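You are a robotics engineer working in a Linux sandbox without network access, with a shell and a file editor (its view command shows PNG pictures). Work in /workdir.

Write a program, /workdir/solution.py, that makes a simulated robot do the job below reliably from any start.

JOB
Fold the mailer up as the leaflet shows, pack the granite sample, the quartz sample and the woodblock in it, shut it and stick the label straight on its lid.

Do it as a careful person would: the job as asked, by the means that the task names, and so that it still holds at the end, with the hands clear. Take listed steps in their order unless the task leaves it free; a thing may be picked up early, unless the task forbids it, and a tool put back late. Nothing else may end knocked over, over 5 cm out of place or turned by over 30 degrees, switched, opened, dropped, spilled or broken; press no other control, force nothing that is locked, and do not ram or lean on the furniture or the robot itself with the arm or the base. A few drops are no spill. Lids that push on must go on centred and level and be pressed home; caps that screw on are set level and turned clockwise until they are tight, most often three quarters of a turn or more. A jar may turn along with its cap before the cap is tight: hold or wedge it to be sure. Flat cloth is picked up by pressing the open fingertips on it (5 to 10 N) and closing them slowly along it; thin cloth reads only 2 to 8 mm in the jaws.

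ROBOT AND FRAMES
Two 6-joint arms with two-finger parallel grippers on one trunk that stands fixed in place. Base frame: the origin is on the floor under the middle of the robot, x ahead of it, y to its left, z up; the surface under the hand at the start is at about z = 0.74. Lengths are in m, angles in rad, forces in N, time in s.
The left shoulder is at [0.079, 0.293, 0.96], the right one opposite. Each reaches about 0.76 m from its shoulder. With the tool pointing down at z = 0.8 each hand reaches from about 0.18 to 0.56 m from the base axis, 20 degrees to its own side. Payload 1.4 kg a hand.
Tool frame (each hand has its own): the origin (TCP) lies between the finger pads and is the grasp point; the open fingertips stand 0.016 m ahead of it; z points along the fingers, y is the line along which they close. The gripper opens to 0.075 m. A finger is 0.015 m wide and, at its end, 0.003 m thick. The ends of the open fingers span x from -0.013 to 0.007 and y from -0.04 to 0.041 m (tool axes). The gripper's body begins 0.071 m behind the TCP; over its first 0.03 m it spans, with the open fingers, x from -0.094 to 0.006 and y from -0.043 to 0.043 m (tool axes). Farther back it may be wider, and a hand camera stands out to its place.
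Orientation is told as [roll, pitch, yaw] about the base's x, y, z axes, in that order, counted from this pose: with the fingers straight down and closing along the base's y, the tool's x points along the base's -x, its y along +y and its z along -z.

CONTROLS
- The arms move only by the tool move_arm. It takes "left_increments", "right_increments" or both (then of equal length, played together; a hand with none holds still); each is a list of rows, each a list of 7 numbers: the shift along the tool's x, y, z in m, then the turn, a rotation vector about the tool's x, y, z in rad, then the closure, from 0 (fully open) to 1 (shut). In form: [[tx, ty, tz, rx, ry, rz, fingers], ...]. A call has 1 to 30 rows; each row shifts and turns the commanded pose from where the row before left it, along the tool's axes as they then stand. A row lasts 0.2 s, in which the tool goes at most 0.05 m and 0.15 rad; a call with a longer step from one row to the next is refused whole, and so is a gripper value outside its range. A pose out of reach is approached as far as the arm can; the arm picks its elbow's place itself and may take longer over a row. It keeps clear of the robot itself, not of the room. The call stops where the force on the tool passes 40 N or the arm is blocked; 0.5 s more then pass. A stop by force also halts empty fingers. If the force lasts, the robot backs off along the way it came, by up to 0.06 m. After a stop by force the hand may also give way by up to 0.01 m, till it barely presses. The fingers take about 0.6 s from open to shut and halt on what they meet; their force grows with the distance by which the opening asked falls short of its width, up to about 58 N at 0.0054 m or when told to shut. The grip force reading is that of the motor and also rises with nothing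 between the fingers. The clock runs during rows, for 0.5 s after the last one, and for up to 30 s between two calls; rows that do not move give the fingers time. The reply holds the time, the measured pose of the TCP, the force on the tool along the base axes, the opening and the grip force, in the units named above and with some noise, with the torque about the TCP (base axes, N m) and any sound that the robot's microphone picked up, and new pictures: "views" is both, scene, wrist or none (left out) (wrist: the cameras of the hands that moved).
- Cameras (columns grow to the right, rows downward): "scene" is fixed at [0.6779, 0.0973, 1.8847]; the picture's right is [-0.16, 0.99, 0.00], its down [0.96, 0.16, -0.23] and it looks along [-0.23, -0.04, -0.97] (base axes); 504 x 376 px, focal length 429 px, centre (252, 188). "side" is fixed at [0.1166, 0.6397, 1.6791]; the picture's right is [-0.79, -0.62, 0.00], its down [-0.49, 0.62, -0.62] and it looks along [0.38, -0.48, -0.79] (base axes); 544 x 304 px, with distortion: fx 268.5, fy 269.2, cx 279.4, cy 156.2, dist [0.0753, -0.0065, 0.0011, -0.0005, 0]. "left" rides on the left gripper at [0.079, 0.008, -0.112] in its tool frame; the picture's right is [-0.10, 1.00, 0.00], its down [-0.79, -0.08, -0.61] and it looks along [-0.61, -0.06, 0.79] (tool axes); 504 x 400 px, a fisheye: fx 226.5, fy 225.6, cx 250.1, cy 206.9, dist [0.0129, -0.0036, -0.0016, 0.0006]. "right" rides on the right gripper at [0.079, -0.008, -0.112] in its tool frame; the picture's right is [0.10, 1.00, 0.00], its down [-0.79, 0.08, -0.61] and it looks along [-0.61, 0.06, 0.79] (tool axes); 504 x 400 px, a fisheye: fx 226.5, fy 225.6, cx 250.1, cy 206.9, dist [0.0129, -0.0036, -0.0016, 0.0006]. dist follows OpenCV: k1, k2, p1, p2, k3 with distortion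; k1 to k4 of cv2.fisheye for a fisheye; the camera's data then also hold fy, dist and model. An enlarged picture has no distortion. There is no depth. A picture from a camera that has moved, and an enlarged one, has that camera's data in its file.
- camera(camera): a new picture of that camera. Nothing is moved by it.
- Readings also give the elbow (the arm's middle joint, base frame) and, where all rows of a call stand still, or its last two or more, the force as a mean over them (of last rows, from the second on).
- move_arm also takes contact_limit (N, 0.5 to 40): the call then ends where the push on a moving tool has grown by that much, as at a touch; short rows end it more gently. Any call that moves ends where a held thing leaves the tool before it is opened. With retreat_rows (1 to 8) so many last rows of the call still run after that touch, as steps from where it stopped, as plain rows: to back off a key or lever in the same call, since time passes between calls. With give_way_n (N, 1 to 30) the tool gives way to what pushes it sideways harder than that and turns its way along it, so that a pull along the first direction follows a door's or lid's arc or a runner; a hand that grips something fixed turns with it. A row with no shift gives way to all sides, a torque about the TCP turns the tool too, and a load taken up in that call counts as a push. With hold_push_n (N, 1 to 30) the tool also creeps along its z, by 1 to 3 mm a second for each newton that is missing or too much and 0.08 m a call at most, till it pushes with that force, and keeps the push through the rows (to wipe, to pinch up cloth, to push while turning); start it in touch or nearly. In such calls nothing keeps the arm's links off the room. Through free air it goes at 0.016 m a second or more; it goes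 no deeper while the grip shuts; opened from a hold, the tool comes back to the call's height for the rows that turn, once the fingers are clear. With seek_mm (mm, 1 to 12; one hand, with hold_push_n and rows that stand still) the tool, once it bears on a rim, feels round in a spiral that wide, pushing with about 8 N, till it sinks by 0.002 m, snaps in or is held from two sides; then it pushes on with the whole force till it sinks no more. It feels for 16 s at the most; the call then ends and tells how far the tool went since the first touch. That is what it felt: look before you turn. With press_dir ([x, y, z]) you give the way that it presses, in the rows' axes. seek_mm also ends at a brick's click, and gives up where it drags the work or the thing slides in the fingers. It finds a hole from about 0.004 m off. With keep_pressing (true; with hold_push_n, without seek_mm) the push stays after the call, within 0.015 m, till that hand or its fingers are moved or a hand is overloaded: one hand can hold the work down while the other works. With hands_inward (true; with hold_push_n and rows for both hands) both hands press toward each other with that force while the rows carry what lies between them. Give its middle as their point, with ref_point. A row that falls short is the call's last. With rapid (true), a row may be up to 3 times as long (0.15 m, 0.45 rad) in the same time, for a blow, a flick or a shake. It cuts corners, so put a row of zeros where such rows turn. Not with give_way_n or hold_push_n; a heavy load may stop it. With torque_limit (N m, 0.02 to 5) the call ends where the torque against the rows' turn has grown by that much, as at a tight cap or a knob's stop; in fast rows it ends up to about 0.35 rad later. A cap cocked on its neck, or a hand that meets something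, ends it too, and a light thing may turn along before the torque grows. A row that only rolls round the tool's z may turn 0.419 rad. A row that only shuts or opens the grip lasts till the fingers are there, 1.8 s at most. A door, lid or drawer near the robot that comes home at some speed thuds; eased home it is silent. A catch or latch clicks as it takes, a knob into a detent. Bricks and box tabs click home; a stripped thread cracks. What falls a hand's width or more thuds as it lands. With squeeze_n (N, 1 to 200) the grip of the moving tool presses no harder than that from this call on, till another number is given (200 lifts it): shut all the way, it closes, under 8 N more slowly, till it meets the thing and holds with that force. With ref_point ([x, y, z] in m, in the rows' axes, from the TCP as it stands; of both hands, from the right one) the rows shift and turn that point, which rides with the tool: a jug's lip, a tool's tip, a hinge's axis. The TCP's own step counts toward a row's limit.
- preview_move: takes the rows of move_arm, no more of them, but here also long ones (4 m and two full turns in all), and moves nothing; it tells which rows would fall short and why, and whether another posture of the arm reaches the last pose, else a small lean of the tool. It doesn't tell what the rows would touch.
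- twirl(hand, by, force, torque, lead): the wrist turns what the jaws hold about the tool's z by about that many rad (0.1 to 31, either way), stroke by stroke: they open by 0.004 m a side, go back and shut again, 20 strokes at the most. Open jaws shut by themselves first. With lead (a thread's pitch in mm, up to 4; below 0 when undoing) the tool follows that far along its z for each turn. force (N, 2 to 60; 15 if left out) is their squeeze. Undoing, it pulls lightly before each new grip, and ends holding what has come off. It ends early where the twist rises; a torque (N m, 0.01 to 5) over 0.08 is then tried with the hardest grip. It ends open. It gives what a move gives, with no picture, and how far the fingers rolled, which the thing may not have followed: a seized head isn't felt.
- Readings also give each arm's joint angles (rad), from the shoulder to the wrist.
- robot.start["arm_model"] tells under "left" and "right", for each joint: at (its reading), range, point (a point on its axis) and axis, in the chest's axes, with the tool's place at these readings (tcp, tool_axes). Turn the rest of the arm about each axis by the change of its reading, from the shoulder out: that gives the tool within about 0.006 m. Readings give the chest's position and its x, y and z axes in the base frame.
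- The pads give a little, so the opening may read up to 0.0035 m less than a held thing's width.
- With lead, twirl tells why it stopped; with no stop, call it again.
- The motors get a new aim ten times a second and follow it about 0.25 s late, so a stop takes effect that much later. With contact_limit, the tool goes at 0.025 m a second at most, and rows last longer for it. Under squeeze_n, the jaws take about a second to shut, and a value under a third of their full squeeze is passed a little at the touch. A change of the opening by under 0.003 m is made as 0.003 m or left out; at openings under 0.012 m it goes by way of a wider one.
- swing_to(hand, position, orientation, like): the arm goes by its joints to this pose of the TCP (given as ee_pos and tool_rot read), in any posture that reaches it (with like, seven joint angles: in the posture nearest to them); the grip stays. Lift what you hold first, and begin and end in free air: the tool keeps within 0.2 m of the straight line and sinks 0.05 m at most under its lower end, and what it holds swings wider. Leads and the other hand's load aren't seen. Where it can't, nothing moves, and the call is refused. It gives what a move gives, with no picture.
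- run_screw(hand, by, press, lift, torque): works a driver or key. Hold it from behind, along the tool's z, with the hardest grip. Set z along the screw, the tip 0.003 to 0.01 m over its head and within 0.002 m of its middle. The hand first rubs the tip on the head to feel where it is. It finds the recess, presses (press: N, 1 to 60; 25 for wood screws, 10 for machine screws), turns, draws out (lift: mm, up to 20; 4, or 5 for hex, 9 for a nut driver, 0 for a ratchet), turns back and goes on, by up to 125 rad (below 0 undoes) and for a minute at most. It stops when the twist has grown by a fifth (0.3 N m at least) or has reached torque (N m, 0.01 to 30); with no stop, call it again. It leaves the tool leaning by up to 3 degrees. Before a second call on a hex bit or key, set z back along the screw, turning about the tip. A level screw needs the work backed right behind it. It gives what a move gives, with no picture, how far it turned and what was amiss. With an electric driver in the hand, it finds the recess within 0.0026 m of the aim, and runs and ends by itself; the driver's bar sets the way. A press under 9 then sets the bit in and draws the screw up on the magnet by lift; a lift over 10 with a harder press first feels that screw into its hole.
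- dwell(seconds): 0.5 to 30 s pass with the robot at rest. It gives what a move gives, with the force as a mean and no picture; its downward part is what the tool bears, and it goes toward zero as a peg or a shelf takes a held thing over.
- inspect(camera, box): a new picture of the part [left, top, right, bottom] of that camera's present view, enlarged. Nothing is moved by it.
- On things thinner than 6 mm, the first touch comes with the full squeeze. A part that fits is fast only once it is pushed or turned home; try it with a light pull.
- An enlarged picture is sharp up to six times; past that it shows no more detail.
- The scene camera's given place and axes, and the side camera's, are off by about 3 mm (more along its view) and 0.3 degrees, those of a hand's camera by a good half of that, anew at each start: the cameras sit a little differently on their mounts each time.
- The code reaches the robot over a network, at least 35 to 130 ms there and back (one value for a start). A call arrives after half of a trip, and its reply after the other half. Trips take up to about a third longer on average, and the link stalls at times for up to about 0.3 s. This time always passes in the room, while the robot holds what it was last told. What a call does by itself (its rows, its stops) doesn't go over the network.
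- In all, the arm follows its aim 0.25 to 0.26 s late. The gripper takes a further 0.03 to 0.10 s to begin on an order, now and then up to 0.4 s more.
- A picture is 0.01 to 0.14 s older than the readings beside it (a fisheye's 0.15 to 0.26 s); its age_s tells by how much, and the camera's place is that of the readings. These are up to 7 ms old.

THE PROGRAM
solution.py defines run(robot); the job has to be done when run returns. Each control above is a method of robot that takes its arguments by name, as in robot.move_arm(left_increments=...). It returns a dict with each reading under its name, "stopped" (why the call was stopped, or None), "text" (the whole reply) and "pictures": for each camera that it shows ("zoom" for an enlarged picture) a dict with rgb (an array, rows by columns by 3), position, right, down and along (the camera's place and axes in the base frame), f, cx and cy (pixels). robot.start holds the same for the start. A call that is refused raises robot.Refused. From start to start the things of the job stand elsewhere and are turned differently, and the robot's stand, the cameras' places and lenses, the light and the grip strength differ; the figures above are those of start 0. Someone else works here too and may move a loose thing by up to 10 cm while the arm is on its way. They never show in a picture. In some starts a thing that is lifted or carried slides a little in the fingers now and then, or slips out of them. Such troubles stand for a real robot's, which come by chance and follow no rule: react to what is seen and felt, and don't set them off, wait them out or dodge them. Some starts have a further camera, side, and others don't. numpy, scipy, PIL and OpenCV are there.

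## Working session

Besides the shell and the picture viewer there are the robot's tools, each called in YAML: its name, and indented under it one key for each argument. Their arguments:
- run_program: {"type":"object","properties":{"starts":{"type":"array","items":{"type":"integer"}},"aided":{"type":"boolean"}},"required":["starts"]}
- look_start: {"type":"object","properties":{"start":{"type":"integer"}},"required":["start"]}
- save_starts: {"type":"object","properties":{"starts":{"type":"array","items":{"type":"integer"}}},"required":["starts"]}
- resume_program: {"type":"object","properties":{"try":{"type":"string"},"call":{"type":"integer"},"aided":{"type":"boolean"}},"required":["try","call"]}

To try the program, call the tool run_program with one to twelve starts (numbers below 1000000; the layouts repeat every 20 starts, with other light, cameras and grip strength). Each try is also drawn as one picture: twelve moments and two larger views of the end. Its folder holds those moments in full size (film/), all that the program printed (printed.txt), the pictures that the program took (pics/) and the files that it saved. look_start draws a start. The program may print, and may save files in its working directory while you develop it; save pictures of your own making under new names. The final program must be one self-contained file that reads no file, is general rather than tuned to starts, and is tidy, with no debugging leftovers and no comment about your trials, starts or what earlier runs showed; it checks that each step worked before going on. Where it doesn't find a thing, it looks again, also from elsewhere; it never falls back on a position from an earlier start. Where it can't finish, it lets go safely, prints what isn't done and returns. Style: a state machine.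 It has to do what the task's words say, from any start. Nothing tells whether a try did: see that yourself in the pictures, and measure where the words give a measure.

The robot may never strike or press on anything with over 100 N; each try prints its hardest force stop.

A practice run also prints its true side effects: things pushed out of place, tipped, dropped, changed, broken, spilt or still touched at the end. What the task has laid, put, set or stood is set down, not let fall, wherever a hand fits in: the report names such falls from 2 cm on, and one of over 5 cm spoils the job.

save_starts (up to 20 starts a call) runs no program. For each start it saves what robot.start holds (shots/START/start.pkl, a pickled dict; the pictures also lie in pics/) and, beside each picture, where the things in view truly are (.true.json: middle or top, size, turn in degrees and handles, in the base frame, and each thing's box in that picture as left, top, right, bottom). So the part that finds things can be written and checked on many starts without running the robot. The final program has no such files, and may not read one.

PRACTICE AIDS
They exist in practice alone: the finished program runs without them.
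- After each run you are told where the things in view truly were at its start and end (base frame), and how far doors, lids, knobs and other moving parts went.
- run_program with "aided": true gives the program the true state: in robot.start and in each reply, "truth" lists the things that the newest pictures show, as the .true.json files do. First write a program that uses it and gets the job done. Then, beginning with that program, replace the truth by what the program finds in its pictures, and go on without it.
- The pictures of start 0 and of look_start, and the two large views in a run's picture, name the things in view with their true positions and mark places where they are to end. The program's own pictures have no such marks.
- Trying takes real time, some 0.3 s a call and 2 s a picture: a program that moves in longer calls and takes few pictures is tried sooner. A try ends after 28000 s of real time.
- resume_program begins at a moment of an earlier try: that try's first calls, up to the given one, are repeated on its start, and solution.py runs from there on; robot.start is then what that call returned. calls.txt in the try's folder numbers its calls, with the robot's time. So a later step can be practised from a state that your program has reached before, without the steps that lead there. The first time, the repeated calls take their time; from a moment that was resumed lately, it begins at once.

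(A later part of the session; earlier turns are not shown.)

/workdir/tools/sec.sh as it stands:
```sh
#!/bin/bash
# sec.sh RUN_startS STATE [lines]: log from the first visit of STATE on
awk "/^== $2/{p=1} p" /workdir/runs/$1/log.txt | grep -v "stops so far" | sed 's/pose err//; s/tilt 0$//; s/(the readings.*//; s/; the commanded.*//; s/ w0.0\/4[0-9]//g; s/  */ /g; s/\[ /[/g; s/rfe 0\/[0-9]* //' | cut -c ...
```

```bash
cd /workdir; tools/sec.sh 065_start145 first_side 40 260; tools/sec.sh 065_start155 second_side 45 260;  tools/sec.sh 065_start156 second_side 60 260
```

```text
== first_side #209 t452
 look #211 left n=153 back 92/90 lo 39/? [-3.9 4.1 -1.2] 0.6 
stood #213 t458 l [94 -12 116] d[-2 -1 2] F[-1 0 0] w69.9/0 r [-103 12 42] d[-1 -2 1] F[0 2 -14] w2.0/51 | lo=85 lt=22 li=4 rfe=82 rbe=88 ro=40 rt=29 ri=1 | [-3.9 4.1 -1.2] 0.6 
tipped #215 t463 l [79 -12 79] d[-4 -5 1] F[1 0 -4] w70.1/1 r [-103 12 42] d[-2 -3 0] F[1 2 -12] w2.0/52 | lfe=90 lbe=90 lo=90 lt=59 li=11 rfe=82 rbe=88 ro=40 rt=29 ri=1 | [-3.9 4.1 -1.2] 0.6 
embraced #217 t466 l [85 -12 73] d[-2 -7 -1] F[-1 1 -4] w31.4/0 r [-103 12 42] d[-2 -3 0] F[2 3 -13] w2.0/51 | lfe=90 lbe=90 lo=90 lt=77 li=6 rfe=82 rbe=88 ro=39 rt=29 ri=1 | [-3.9 4.1 -1.2] 0.6 
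creasing #219 t468 l [87 -12 62] d[-1 -6 1] F[-5 2 -10] w23.9/10 r [-103 12 42] d[-2 -3 0] F[2 2 -12] w2.0/51 | lfe=90 lbe=90 lo=90 lt=100 li=16 rfe=82 rbe=88 ro=39 rt=29 ri=1 | [-3.9 4.1 -1.2] 0.6 
creased #221 t476 l [87 -12 62] d[-1 -5 1] F[-4 1 -9] w23.9/9 r [-103 12 42] d[-2 -2 1] F[1 2 -13] w2.0/51 | lfe=90 lbe=90 lo=90 lt=100 li=16 rfe=82 rbe=88 ro=39 rt=29 ri=1 | [-3.9 4.1 -1.2] 0.6 
rolling #223 t478 l [72 -12 50] d[-2 -6 2] F[-2 2 -3] w33.7/1 r [-103 12 42] d[-1 -3 1] F[1 3 -14] w2.0/51 | lfe=90 lbe=90 lo=90 lt=100 li=25 rfe=82 rbe=88 ro=39 rt=29 ri=1 | [-3.9 4.1 -1.2] 0.6 
rolled #225 t482 l [98 -12 22] d[-6 -2 6] F[-3 3 -7] w21.6/46 r [-103 12 42] d[-2 -2 1] F[1 2 -12] w2.0/51 | lfe=89 lbe=90 lo=89 lt=98 li=64 rfe=82 rbe=88 ro=39 rt=29 ri=1 | [-3.9 4.1 -1.2] 0.6 
pinched 13 #228 t485 l [99 -12 24] d[-7 -2 4] F[0 0 -1] w21.1/16 r [-103 12 42] d[-1 -2 1] F[1 2 -14] w2.0/52 | lfe=89 lbe=90 lo=89 lt=94 li=69 rfe=82 rbe=88 ro=39 rt=29 ri=1 | [-3.9 3.1 -2.2] 0.6 
slid down 27 #230 t488 l [99 -12 26] d[-6 -5 -3] F[0 0 -25] w21.1/15 r [-103 12 42] d[-1 -2 1] F[1 1 -12] w2.0/52 | lfe=89 lbe=90 lo=89 lt=93 li=70 rfe=82 rbe=88 ro=39 rt=29 ri=1 | [-3.9 3.1 -1.2] 0.6 
slid on #232 t491 l [99 -12 26] d[-6 -5 -4] F[0 -1 -31] w21.3/16 r [-103 12 42] d[-1 -2 1] F[1 1 -12] w2.0/51 | lfe=89 lbe=90 lo=89 lt=92 li=70 rfe=82 rbe=88 ro=39 rt=29 ri=1 | [-3.9 3.1 -1.2] 0.6 
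pinched 11 #236 t497 l [99 -12 24] d[-6 -1 1] F[-1 0 0] w21.1/15 r [-103 12 42] d[-1 -2 1] F[1 2 -14] w2.0/51 | lfe=89 lbe=90 lo=89 lt=91 li=73 rfe=82 rbe=88 ro=39 rt=29 ri=1 | [-3.9 3.1 -2.2] 0.6 
slid down 27 #238 t500 l [99 -12 23] d[-6 -4 0] F[0 -1 -25] w20.9/14 r [-103 12 42] d[-1 -2 1] F[1 0 -12] w2.0/51 | lfe=89 lbe=90 lo=89 lt=90 li=74 rfe=82 rbe=88 ro=39 rt=29 ri=1 | [-3.9 3.1 -1.2] 0.6 
slid on #240 t503 l [99 -12 23] d[-7 -5 -10] F[2 -3 -25] w23.2/13 r [-103 12 42] d[-1 -2 1] F[1 2 -14] w2.0/51 | lfe=89 lbe=90 lo=89 lt=90 li=74 rfe=82 rbe=88 ro=39 rt=29 ri=1 | [-3.9 3.1 -1.2] 0.6 
pinched 14 #244 t510 l [99 -12 24] d[-4 -2 -1] F[0 0 3] w16.9/10 r [-103 12 42] d[-1 -1 1] F[2 1 -13] w2.1/51 | lfe=89 lbe=90 lo=89 lt=76 li=95 rfe=83 rbe=89 ro=39 rt=29 ri=1 | [-2.9 3.1 -4.2] 0.6 tilt 2
slid down 23 #246 t513 l [99 -12 21] d[-3 -4 -4] F[0 -1 -20] w16.1/12 r [-103 12 42] d[1 -1 1] F[1 1 -13] w2.0/51 | lfe=90 lbe=90 lo=89 lt=75 li=97 rfe=82 rbe=88 ro=39 rt=29 ri=1 | [-2.9 4.1 -1.2] -0.4 
 TEXT #247 stopped in row 7 (left hand): the force on the tool passed its limit at 40 N 
TROUBLE a move was stopped on its way
failed #249 t516 l [97 -16 8] d[0 -1 0] F[0 -1 -2] w9.2/12 | lfe=90 lbe=90 lo=90 lt=73 li=107 rfe=82 rbe=89 ro=39 rt=29 ri=1 | [-4. 0.1 -3.2] -0.4 tilt 1
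 look #257 None n=456 lfe 82/90 lbe 84/90 lt 6/76 li 0/104 [-1.1 2.1 -1.3] -1.3 
== back_wall #257 t528
 look #259 right n=74 back 86/83 rbe 86/86 ro 42/38 [3.7 2.4 -1.8] -1.2 
hold l [45 -15 4] d[1 -2 4] F[1 1 -24] w0.0/39
gripped 2 #262 t557 r [103 25 49] d[0 -1 -3] F[0 0 0] w2.8/6 l [45 -15 4] d[2 -2 4] F[2 2 -25] w0.0/39
gripped 7 #263 t559 r [103 25 49] d[0 -1 -3] F[1 -1 0] w2.8/6 l [45 -15 4] d[2 -2 4] F[2 2 -25] w0.0/39
gripped 12 #264 t561 r [103 25 49] d[0 -1 -3] F[1 0 0] w2.7/10 l [45 -15 4] d[2 -2 4] F[1 2 -25] w0.0/39
cranked #265 t563 r [101 17 41] d[-2 1 1] F[0 -6 -5] w2.7/9 l [45 -15 4] d[3 0 6] F[2 5 -25]
pressed #267 t566 r [101 17 41] d[-2 1 0] F[0 0 -10] w2.1/51 l [45 -15 4] d[3 -3 5] F[2 2 -25]
held #268 t569 r [101 17 41] d[-1 1 0] F[0 -1 -10] w2.1/51
== first_side #269 t570
 TEXT #270 heard: click, click
 look #271 left n=186 back 91/90 lo 87/? ro 42/38 [0.8 5.2 -2.9] -1.1 
stood again #273 t577 l [105 -12 51] d[1 0 0] F[-3 1 -1] w59.9/0 r [-102 13 41] d[0 0 0] F[0 1 -10] w2.1/51 | lfe=90 lbe=90 lo=90 lt=80 li=99 rfe=82 rbe=88 ro=38 rt=29 ri=1 | [-1.2 4.2 -2.9] -1.1 
embraced #275 t580 l [85 -12 73] d[-2 -15 -12] F[1 1 0] w30.2/0 r [-102 13 41] d[-2 0 -1] F[1 0 -10] w2.1/51 | lfe=90 lbe=90 lo=90 lt=81 li=98 rfe=82 rbe=91 ro=38 rt=29 ri=1 | [-5.1 7.4 -1.9] -3.1 
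creasing #277 t582 l [87 -12 62] d[-5 -13 -3] F[-3 2 -11] w27.0/10 r [-102 13 41] d[-2 1 -1] F[1 0 -10] w2.1/51 | lfe=90 lbe=90 lo=90 lt=85 li=95 rfe=82 rbe=91 ro=38 rt=29 ri=1 | [-5.1 7.4 -1.9] -3.1 
creased #279 t591 l [87 -12 62] d[-5 -14 -3] F[-3 2 -11] w27.0/10 r [-102 13 41] d[-1 0 -1] F[0 0 -10] w2.1/51 | lfe=90 lbe=90 lo=90 lt=85 li=95 rfe=82 rbe=91 ro=38 rt=29 ri=1 | [-6.1 7.4 -1.9] -3.1 
rolling #281 t593 l [72 -12 50] d[1 -14 -11] F[-1 0 -1] w34.0/0 r [-102 13 41] d[-2 0 -1] F[1 1 -11] w2.1/51 | lfe=90 lbe=90 lo=90 lt=85 li=94 rfe=82 rbe=91 ro=38 rt=29 ri=1 | [-6.1 7.4 -1.9] -3.1 
rolled #283 t596 l [98 -12 22] d[0 -4 -5] F[1 0 0] w16.0/0 r [-102 13 41] d[-1 0 -1] F[0 0 -10] w2.1/51 | lfe=90 lbe=90 lo=90 lt=85 li=94 rfe=82 rbe=91 ro=38 rt=29 ri=1 | [-6.1 7.4 -1.9] -3.1 
pinched 13 #286 t600 l [99 -12 24] d[-2 0 1] F[1 -1 0] w9.2/22 r [-102 13 41] d[-1 0 -1] F[0 1 -10] w2.1/51 | lfe=90 lbe=90 lo=90 lt=85 li=95 rfe=82 rbe=91 ro=38 rt=29 ri=1 | [-5.2 6.4 -2.9] -2.1 
== second_side #268 t524
 look #271 left n=63 lt 90/81 li 90/98 [0.6 3.5 0.6] 0.9 
hold l [-64 -59 48] d[-1 -1 -2] F[2 1 -9] w2.5/57
 look #275 right n=258 back 90/90 lt 90/81 li 90/98 ro 38/? [3.3 4.7 -1.1] 0.7 
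stood #277 t540 r [83 -12 112] d[-5 0 1] F[-1 1 -1] w69.8/0 l [-67 -61 49] d[0 0 -2] F[0 0 -10] w2.5/57 | fron=90 lfe=90 lo=90 lt=81 li=98 rfe=89 ro=82 rt=41 ri=4 | [3.3 4.7 -0.1] 0.7 
tipped #279 t545 r [79 -12 79] d[3 -5 -8] F[-1 0 -4] w70.0/0 l [-67 -61 49] d[-1 -1 -2] F[1 1 -9] w2.5/57 | fron=90 lfe=90 lo=90 lt=81 li=98 rfe=88 rbe=88 ro=64 rt=97 ri=10 | [3.3 4.7 -0.1] 0.7 
 TEXT #280 stopped in row 7 (right hand): the held thing left the tool
embraced #283 t550 r [85 -12 73] d[3 0 -2] F[-1 -1 -1] w30.0/2 l [-67 -61 49] d[-3 3 -2] F[2 -1 -12] w2.5/57 | fron=90 lfe=90 lo=90 lt=81 li=98 rfe=88 rbe=88 ro=77 rt=82 ri=20 | [7.3 1.8 -1.1] -0.3 
creasing #285 t552 r [87 -12 62] d[-1 1 5] F[-4 1 -8] w26.2/5 l [-67 -61 49] d[-3 3 -1] F[3 -2 -13] w2.5/57 | fron=90 lfe=90 lo=90 lt=81 li=98 rfe=89 rbe=89 ro=82 rt=85 ri=27 | [7.3 1.8 -0.1] -0.3 
creased #287 t561 r [87 -12 62] d[-2 1 5] F[-4 1 -9] w26.2/5 l [-67 -61 49] d[-3 3 -2] F[3 -1 -12] w2.5/57 | fron=90 lfe=90 lo=90 lt=81 li=98 rfe=89 rbe=89 ro=82 rt=86 ri=26 | [7.3 1.8 -0.1] -0.3 
rolling #289 t563 r [72 -12 50] d[-8 -2 2] F[-1 -1 -3] w33.6/1 l [-67 -61 49] d[-2 3 -1] F[1 -1 -12] w2.5/57 | fron=90 lfe=90 lo=90 lt=81 li=98 rfe=90 rbe=90 ro=90 rt=99 ri=28 | [7.3 1.8 -0.1] -0.3 
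rolled #291 t566 r [98 -12 22] d[-12 0 6] F[-2 0 -4] w21.0/46 l [-67 -61 49] d[-4 3 -2] F[3 -1 -12] w2.5/57 | fron=90 lfe=90 lo=90 lt=81 li=98 rfe=90 rbe=90 ro=89 rt=96 ri=65 | [7.3 1.8 -1.1] -0.3 
pinched 13 #294 t569 r [99 -12 24] d[-11 0 5] F[0 1 -3] w19.8/14 l [-67 -61 49] d[-3 3 -2] F[2 -1 -12] w2.5/57 | fron=90 lfe=90 lo=90 lt=81 li=98 rfe=90 rbe=90 ro=89 rt=90 ri=75 | [7.3 1.8 -1.1] -0.3 
slid down 27 #296 t572 r [99 -12 27] d[-13 -3 -3] F[0 0 -25] w19.8/14 l [-67 -61 49] d[-3 3 -2] F[2 -1 -12] w2.5/57 | fron=90 lfe=90 lo=90 lt=81 li=98 rfe=90 rbe=90 ro=89 rt=89 ri=75 | [7.3 1.8 -0.1] -0.3 
slid on #298 t575 r [99 -12 27] d[-14 -3 -7] F[0 0 -31] w20.2/16 l [-67 -61 49] d[-3 3 -2] F[2 -1 -12] w2.5/57 | fron=90 lfe=90 lo=90 lt=81 li=98 rfe=90 rbe=90 ro=89 rt=89 ri=76 | [7.3 1.8 -0.1] -0.3 
pinched 11 #302 t581 r [99 -12 24] d[-11 0 2] F[0 0 0] w19.3/11 l [-67 -61 49] d[-3 3 -2] F[2 -1 -12] w2.5/57 | fron=90 lfe=90 lo=90 lt=81 li=98 rfe=90 rbe=90 ro=89 rt=86 ri=80 | [7.3 1.8 -1.1] -0.3 
slid down 24 #304 t584 r [99 -12 24] d[-13 -2 0] F[1 -1 -21] w19.2/11 l [-67 -61 49] d[-2 3 -2] F[2 -1 -11] w2.5/57 | fron=89 lfe=90 lo=90 lt=81 li=98 rfe=90 rbe=90 ro=89 rt=85 ri=81 | [7.3 1.8 -0.1] -0.3 
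slid on #306 t586 r [99 -12 24] d[-14 -4 -11] F[2 -2 -27] w20.5/14 l [-67 -61 49] d[-2 2 -2] F[2 -1 -12] w2.5/56 | fron=89 lfe=90 lo=90 lt=81 li=98 rfe=90 rbe=90 ro=89 rt=85 ri=82 | [7.3 1.8 -0.1] -0.3 
pinched 14 #310 t593 r [99 -12 24] d[-7 -2 -3] F[1 0 3] w15.1/10 l [-67 -61 49] d[-1 1 -2] F[1 0 -11] w2.5/57 | fron=90 lfe=90 lo=90 lt=81 li=98 rfe=90 rbe=90 ro=89 rt=73 ri=99 | [5.3 2.7 -1.1] -0.3 tilt 1
slid down 21 #312 t596 r [99 -12 19] d[-9 -4 -4] F[1 0 -20] w15.0/11 l [-67 -61 49] d[-1 2 -2] F[1 -1 -11] w2.5/57 | fron=89 lfe=90 lo=90 lt=81 li=98 rfe=90 rbe=90 ro=89 rt=73 ri=100 | [5.3 2.7 -0.1] -0.3 
 TEXT #313 stopped in row 4 (right hand): the force on the tool passed its limit at 40 N 
TROUBLE a move was stopped on its way
failed #315 t599 r [91 -14 6] d[0 -1 -1] F[0 0 -3] w11.0/9 | fron=89 lfe=90 lo=90 lt=81 li=98 rfe=90 rbe=90 ro=90 rt=69 ri=109 | [6.3 1.7 -1.1] -0.3 
 look #323 None n=421 lt 90/81 li 90/98 [0.1 6.4 -0. ] -0.2 
== second_side #323 t612
 look #326 left n=54 lt 90/81 li 90/98 [0.6 6.4 -0.3] -1.2 
hold l [-64 -59 48] d[0 -1 -2] F[-1 0 -10] w2.5/57
 look #333 right n=51 back 89/88 lt 90/81 li 90/98 ro -2/? rt 19/78 [-0.8 4.9 -0.2] -0.6 
stood #335 t650 r [91 -12 115] d[-7 1 3] F[-1 0 0] w69.8/0 l [-64 -61 48] d[0 -2 -3] F[-1 0 -9] w2.5/57 | fron=90 lfe=90 lbe=90 lo=90 lt=81 li=98 ro=90 rt=78 ri=101 | [-0.8 4.9 -1.2] -0.6 
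tipped #337 t654 r [79 -12 79] d[8 -17 -22] F[1 0 -1] w69.8/0 l [-64 -61 48] d[0 -1 -3] F[0 0 -10] w2.5/57 | fron=90 lfe=90 lo=90 lt=81 li=98 rfe=90 rbe=90 ro=90 rt=79 ri=100 | [-0.8 4.9 -1.2] -0.6 
embraced #339 t656 r [85 -12 73] d[2 -13 -13] F[0 0 0] w31.0/0 l [-64 -61 48] d[0 -1 -2] F[0 0 -10] w2.5/57 | fron=90 lfe=90 lo=90 lt=81 li=98 rfe=90 rbe=90 ro=90 rt=80 ri=100 | [-0.8 5.9 -1.2] -0.6 
 TEXT #340 heard: click, click
creasing #341 t659 r [87 -12 62] d[-1 -11 -5] F[-5 2 -13] w27.6/22 l [-64 -61 48] d[1 -1 -2] F[0 0 -11] w2.5/57 | fron=90 lfe=90 lo=90 lt=81 li=98 rfe=90 rbe=90 ro=90 rt=88 ri=91 | [-0.8 5.9 -0.2] -0.6 
creased #343 t668 r [87 -12 62] d[-2 -12 -5] F[-3 2 -11] w27.6/22 l [-64 -61 48] d[0 -1 -3] F[0 0 -10] w2.5/57 | fron=90 lfe=90 lo=90 lt=81 li=98 rfe=90 rbe=90 ro=90 rt=88 ri=91 | [-0.8 5.9 -0.2] -0.6 
rolling #345 t670 r [72 -12 50] d[2 -14 -13] F[-1 0 0] w33.6/0 l [-64 -61 48] d[0 -1 -2] F[0 0 -10] w2.5/57 | fron=90 lfe=90 lo=90 lt=81 li=98 rfe=90 rbe=90 ro=90 rt=88 ri=91 | [-0.8 5.9 -1.2] -0.6 
rolled #347 t673 r [98 -12 22] d[3 -2 -3] F[0 0 0] w15.6/0 l [-64 -61 48] d[0 0 -2] F[0 -1 -10] w2.5/57 | fron=90 lfe=90 lo=90 lt=81 li=98 rfe=90 rbe=90 ro=90 rt=88 ri=91 | [-0.8 5.9 -1.2] -0.6 
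pinched 13 #350 t677 r [99 -12 24] d[2 -3 -2] F[1 0 0] w8.9/31 l [-64 -61 48] d[0 -1 -2] F[-1 0 -10] w2.5/57 | fron=90 lfe=90 lo=90 lt=81 li=98 rfe=90 rbe=90 ro=90 rt=88 ri=92 | [-0.8 5.9 -1.2] -0.6 
slid down 27 #352 t680 r [99 -12 20] d[0 -7 -4] F[0 0 -27] w8.9/32 l [-64 -61 48] d[0 -1 -3] F[0 -1 -8] w2.5/57 | fron=90 lfe=90 lo=90 lt=81 li=98 rfe=90 rbe=90 ro=90 rt=88 ri=92 | [-0.8 5.9 -0.2] -0.6 
== pack #356 t689
 stock #360 [('0.441,0.360', '2,2,0'), ('0.512,-0.275', '4,-0,-1'), ('0.670,0.324', '3,0,1')] 2,1,0 [-0.8 5.9 -0.2] -0.6 
gripped #363 t708 l [302 12 11] d[-2 -4 -4] F[0 0 0] w39.4/53
 look #366 left n=159 lt 90/81 li 90/98 [-1.1 3.5 0.2] -0.6 
set down #368 t717 l [51 4 9] d[0 -2 4] F[0 1 -6] w39.4/54
stowed #369 t721 l [190 -40 130] d[2 0 0] F[0 -1 0] w46.7/0
== pack #370 t722
== second_side #279 t555
 look #282 left n=103 lt 90/82 li 90/98 [0.2 -0.3 0.2] -0.2 
hold l [-64 -59 48] d[-1 -1 -3] F[0 0 -10] w2.5/57
 look #286 right n=274 back 89/90 lt 90/82 li 90/98 ro 30/? [0.6 2.6 -0.7] 0.3 
stood #288 t573 r [92 -12 115] d[-3 -2 1] F[-1 1 1] w69.8/0 l [-65 -59 49] d[0 -1 -3] F[0 -1 -9] w2.5/57 | fron=89 lfe=90 lbe=90 lo=90 lt=82 li=98 ro=87 rt=23 ri=4 | [0.5 1.6 -1.7] 0.3 
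tipped #290 t578 r [79 -12 79] d[-3 -3 1] F[1 -2 -3] w70.2/1 l [-65 -59 49] d[0 -1 -3] F[-1 0 -12] w2.5/57 | fron=89 lfe=90 lo=90 lt=82 li=98 rfe=89 rbe=89 ro=88 rt=64 ri=11 | [0.5 1.6 -0.7] 0.3 
embraced #292 t581 r [85 -12 73] d[2 -5 -6] F[-2 0 -2] w28.8/3 l [-65 -59 49] d[-1 -1 -3] F[0 0 -10] w2.5/57 | fron=89 lfe=90 lo=90 lt=82 li=98 rfe=89 rbe=89 ro=88 rt=90 ri=13 | [0.6 2.6 -1.7] 0.3 
creasing #294 t583 r [87 -12 62] d[0 -3 1] F[-5 1 -9] w25.6/4 l [-65 -59 49] d[-1 -1 -4] F[1 0 -10] w2.5/57 | fron=89 lfe=90 lo=90 lt=82 li=98 rfe=90 rbe=90 ro=90 rt=100 ri=18 | [1.6 2.5 -0.7] 0.3 
creased #296 t592 r [87 -12 62] d[0 -3 1] F[-4 1 -9] w25.6/4 l [-65 -59 49] d[-1 -1 -3] F[0 0 -10] w2.5/57 | fron=89 lfe=90 lo=90 lt=82 li=98 rfe=90 rbe=90 ro=90 rt=100 ri=18 | [1.5 1.5 -0.7] 0.3 
rolling #298 t594 r [72 -12 50] d[-2 -5 -1] F[-2 2 -5] w33.1/1 l [-65 -59 49] d[0 -1 -3] F[-1 0 -10] w2.5/57 | fron=89 lfe=90 lo=90 lt=82 li=98 rfe=90 rbe=90 ro=90 rt=100 ri=30 | [1.5 1.5 -0.7] 0.3 
rolled #300 t598 r [98 -12 22] d[-6 -2 7] F[-2 1 -5] w21.2/34 l [-65 -59 49] d[-1 -1 -3] F[0 -1 -11] w2.5/57 | fron=90 lfe=90 lo=90 lt=82 li=98 rfe=90 rbe=90 ro=89 rt=95 ri=68 | [1.5 1.5 -1.7] 0.3 
pinched 13 #303 t601 r [99 -12 24] d[-6 -2 5] F[0 0 -2] w19.1/12 l [-65 -59 49] d[-1 -1 -3] F[0 0 -11] w2.5/57 | fron=90 lfe=90 lo=90 lt=82 li=98 rfe=90 rbe=90 ro=89 rt=86 ri=80 | [1.5 1.5 -1.7] 0.3 
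slid down 26 #305 t604 r [99 -12 27] d[-4 -4 -2] F[1 -1 -24] w19.4/14 l [-65 -59 49] d[-1 -1 -3] F[0 -1 -9] w2.5/57 | fron=90 lfe=90 lo=90 lt=82 li=98 rfe=90 rbe=90 ro=89 rt=85 ri=81 | [1.5 1.5 -0.7] 0.3 
 TEXT #306 stopped in row 8 (right hand): the arm was blocked
TROUBLE a move was stopped on its way
failed #308 t609 r [92 -14 14] d[0 0 0] F[-1 0 -3] w20.9/9 | fron=90 lfe=90 lo=90 lt=82 li=98 rfe=90 rbe=90 ro=89 rt=82 ri=86 | [2.4 0.4 -1.7] -0.7 
 look #316 None n=391 lt 90/82 li 90/98 [1.7 4.6 -0.6] 0.3 
== second_side #316 t622
 look #318 left n=102 lt 90/82 li 90/98 [1.5 1.7 -1. ] 0.0 
hold l [-64 -59 48] d[1 -1 -5] F[1 -1 -10] w2.5/57
 look #322 right n=199 back 89/89 lt 90/82 li 90/98 ro 86/? rt 88/70 [-3.2 4.3 -2. ] 0.9 
stood again #324 t648 r [105 -12 51] d[2 1 3] F[-4 1 -2] w60.1/1 l [-60 -61 48] d[0 -2 -5] F[0 0 -10] w2.5/57 | fron=90 lfe=90 lo=90 lt=82 li=98 rfe=90 rbe=90 ro=90 rt=59 ri=64 | [-2.3 3.2 -1. ] -0.1 
embraced #326 t651 r [85 -12 73] d[3 -5 -10] F[-1 -1 0] w30.2/1 l [-60 -61 48] d[-1 -2 -5] F[0 0 -9] w2.5/57 | fron=90 lfe=90 lo=90 lt=82 li=98 rfe=89 rbe=89 ro=88 rt=62 ri=66 | [-1.3 3.1 -2. ] -0.1 
creasing #328 t653 r [87 -12 62] d[2 -6 -5] F[-5 3 -10] w28.1/16 l [-60 -61 48] d[-1 -2 -5] F[1 0 -10] w2.5/57 | fron=90 lfe=90 lo=90 lt=82 li=98 rfe=89 rbe=89 ro=87 rt=71 ri=69 | [-1.3 3.1 -1. ] -0.1 
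creased #330 t662 r [87 -12 62] d[2 -5 -4] F[-5 2 -10] w28.1/15 l [-60 -61 48] d[-1 -1 -5] F[1 -1 -9] w2.5/57 | fron=90 lfe=90 lo=90 lt=82 li=98 rfe=89 rbe=89 ro=87 rt=72 ri=69 | [-1.3 3.1 -1. ] -0.1 
rolling #332 t663 r [72 -12 50] d[3 -11 -14] F[-3 1 -2] w33.8/0 l [-60 -61 48] d[0 -2 -5] F[0 0 -8] w2.5/57 | fron=90 lfe=90 lo=90 lt=82 li=98 rfe=89 rbe=89 ro=87 rt=70 ri=76 | [-1.3 3.1 -2. ] -0.1 
 TEXT #333 stopped in row 12 (right hand): the held thing left the tool
rolled #336 t669 r [98 -12 22] d[1 -7 -5] F[0 1 2] w15.1/4 l [-60 -61 48] d[-1 -2 -5] F[2 1 -10] w2.5/57 | fron=90 lfe=90 lo=90 lt=82 li=98 rfe=90 rbe=90 ro=90 rt=71 ri=103 | [-1.3 3.1 -2. ] -0.1 
 TEXT #337 stopped in row 3 (right hand): the held thing left the tool
 TEXT #340 stopped in row 1 (right hand): the held thing left the tool
pinched 13 #343 t679 r [99 -12 24] d[1 -2 -2] F[-1 1 0] w9.0/16 l [-60 -61 48] d[-1 0 -5] F[-1 -1 -10] w2.9/13 | fron=90 lfe=90 lo=90 lt=82 li=98 rfe=90 rbe=90 ro=90 rt=79 ri=101 | [-1.3 3.1 -2. ] -0.1 
 TEXT #344 heard: click, click
 TEXT #344 stopped in row 10 (right hand): the force on the tool passed its limit at 40 N 
TROUBLE a move was stopped on its way
failed #346 t683 r [101 -15 9] d[0 0 0] F[0 0 0] w9.4/10 | fron=90 lfe=90 lo=90 lt=82 li=98 rfe=90 rbe=90 ro=90 rt=85 ri=96 | [-1.5 1.1 -2. ] -0.1 
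 look #354 None n=399 lt 90/82 li 90/98 [1.3 4.2 -0.6] -0.3 
== second_side #354 t696
== pack #355 t697
 stock #359 [('0.310,-0.277', '2,-3,0'), ('0.527,0.447', '2,1,0'), ('0.396,0.484', '2,0,1')] 1,-1,0 [1.3 4.2 -0.6] -0.3 
gripped #362 t713 l [328 142 11] d[-1 -2 -4] F[0 0 0] w39.6/54
 look #365 left n=169 lt 90/82 li 90/98 [-0.4 2.1 -0.9] -0.6 
set down #367 t724 l [50 4 9] d[0 1 4] F[0 1 -7] w39.6/54
stowed #368 t728 l [190 -40 130] d[1 0 0] F[0 -1 -1] w46.8/0
== pack #369 t729
 stock #373 [('0.310,-0.276', '2,-2,1'), ('0.396,0.484', '2,0,2')] 1,-1,1 [-0.4 2.1 -0.9] -0.6 
gripped #376 t744 l [374 14 11] d[-2 -2 -1] F[0 0 -1] w39.6/55
 look #379 left n=181 lt 90/82 li 90/98 rt 90/84 ri 90/95 [-0.8 2.3 -0.2] -0.1 
set down #381 t755 l [-3 7 11] d[2 -2 1] F[-1 2 -4] w39.6/55
stowed #382 t759 l [190 -40 130] d[0 -4 0] F[1 -1 0] w46.8/0
== pack #383 t760
 stock #387 [('0.310,-0.276', '2,-2,0')] 1,-1,1 [-0.8 2.3 -0.2] -0.1 
 drag 0.310,-0.276 -> 0.284,-0.261
slid r [367 -126 21] d[-3 -29 -2] F[-1 0 -5]
== pack #395 t782
 stock #399 [('0.282,-0.261', '3,-2,-0')] 1,-1,0 [-0.8 2.3 -0.2] -0.1 
gripped #402 t798 r [363 -151 10] d[2 -3 -2] F[0 0 0] w39.2/52
 look #405 right n=183 rt 90/84 ri 90/95 [0. 3.2 1.3] 0.1 
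set down #407 t809 r [51 0 10] d[0 2 4] F[1 1 -4] w39.2/52
stowed #408 t812 r [190 -40 130] d[0 0 0] F[1 -2 0] w46.8/0
== pack #409 t813
```

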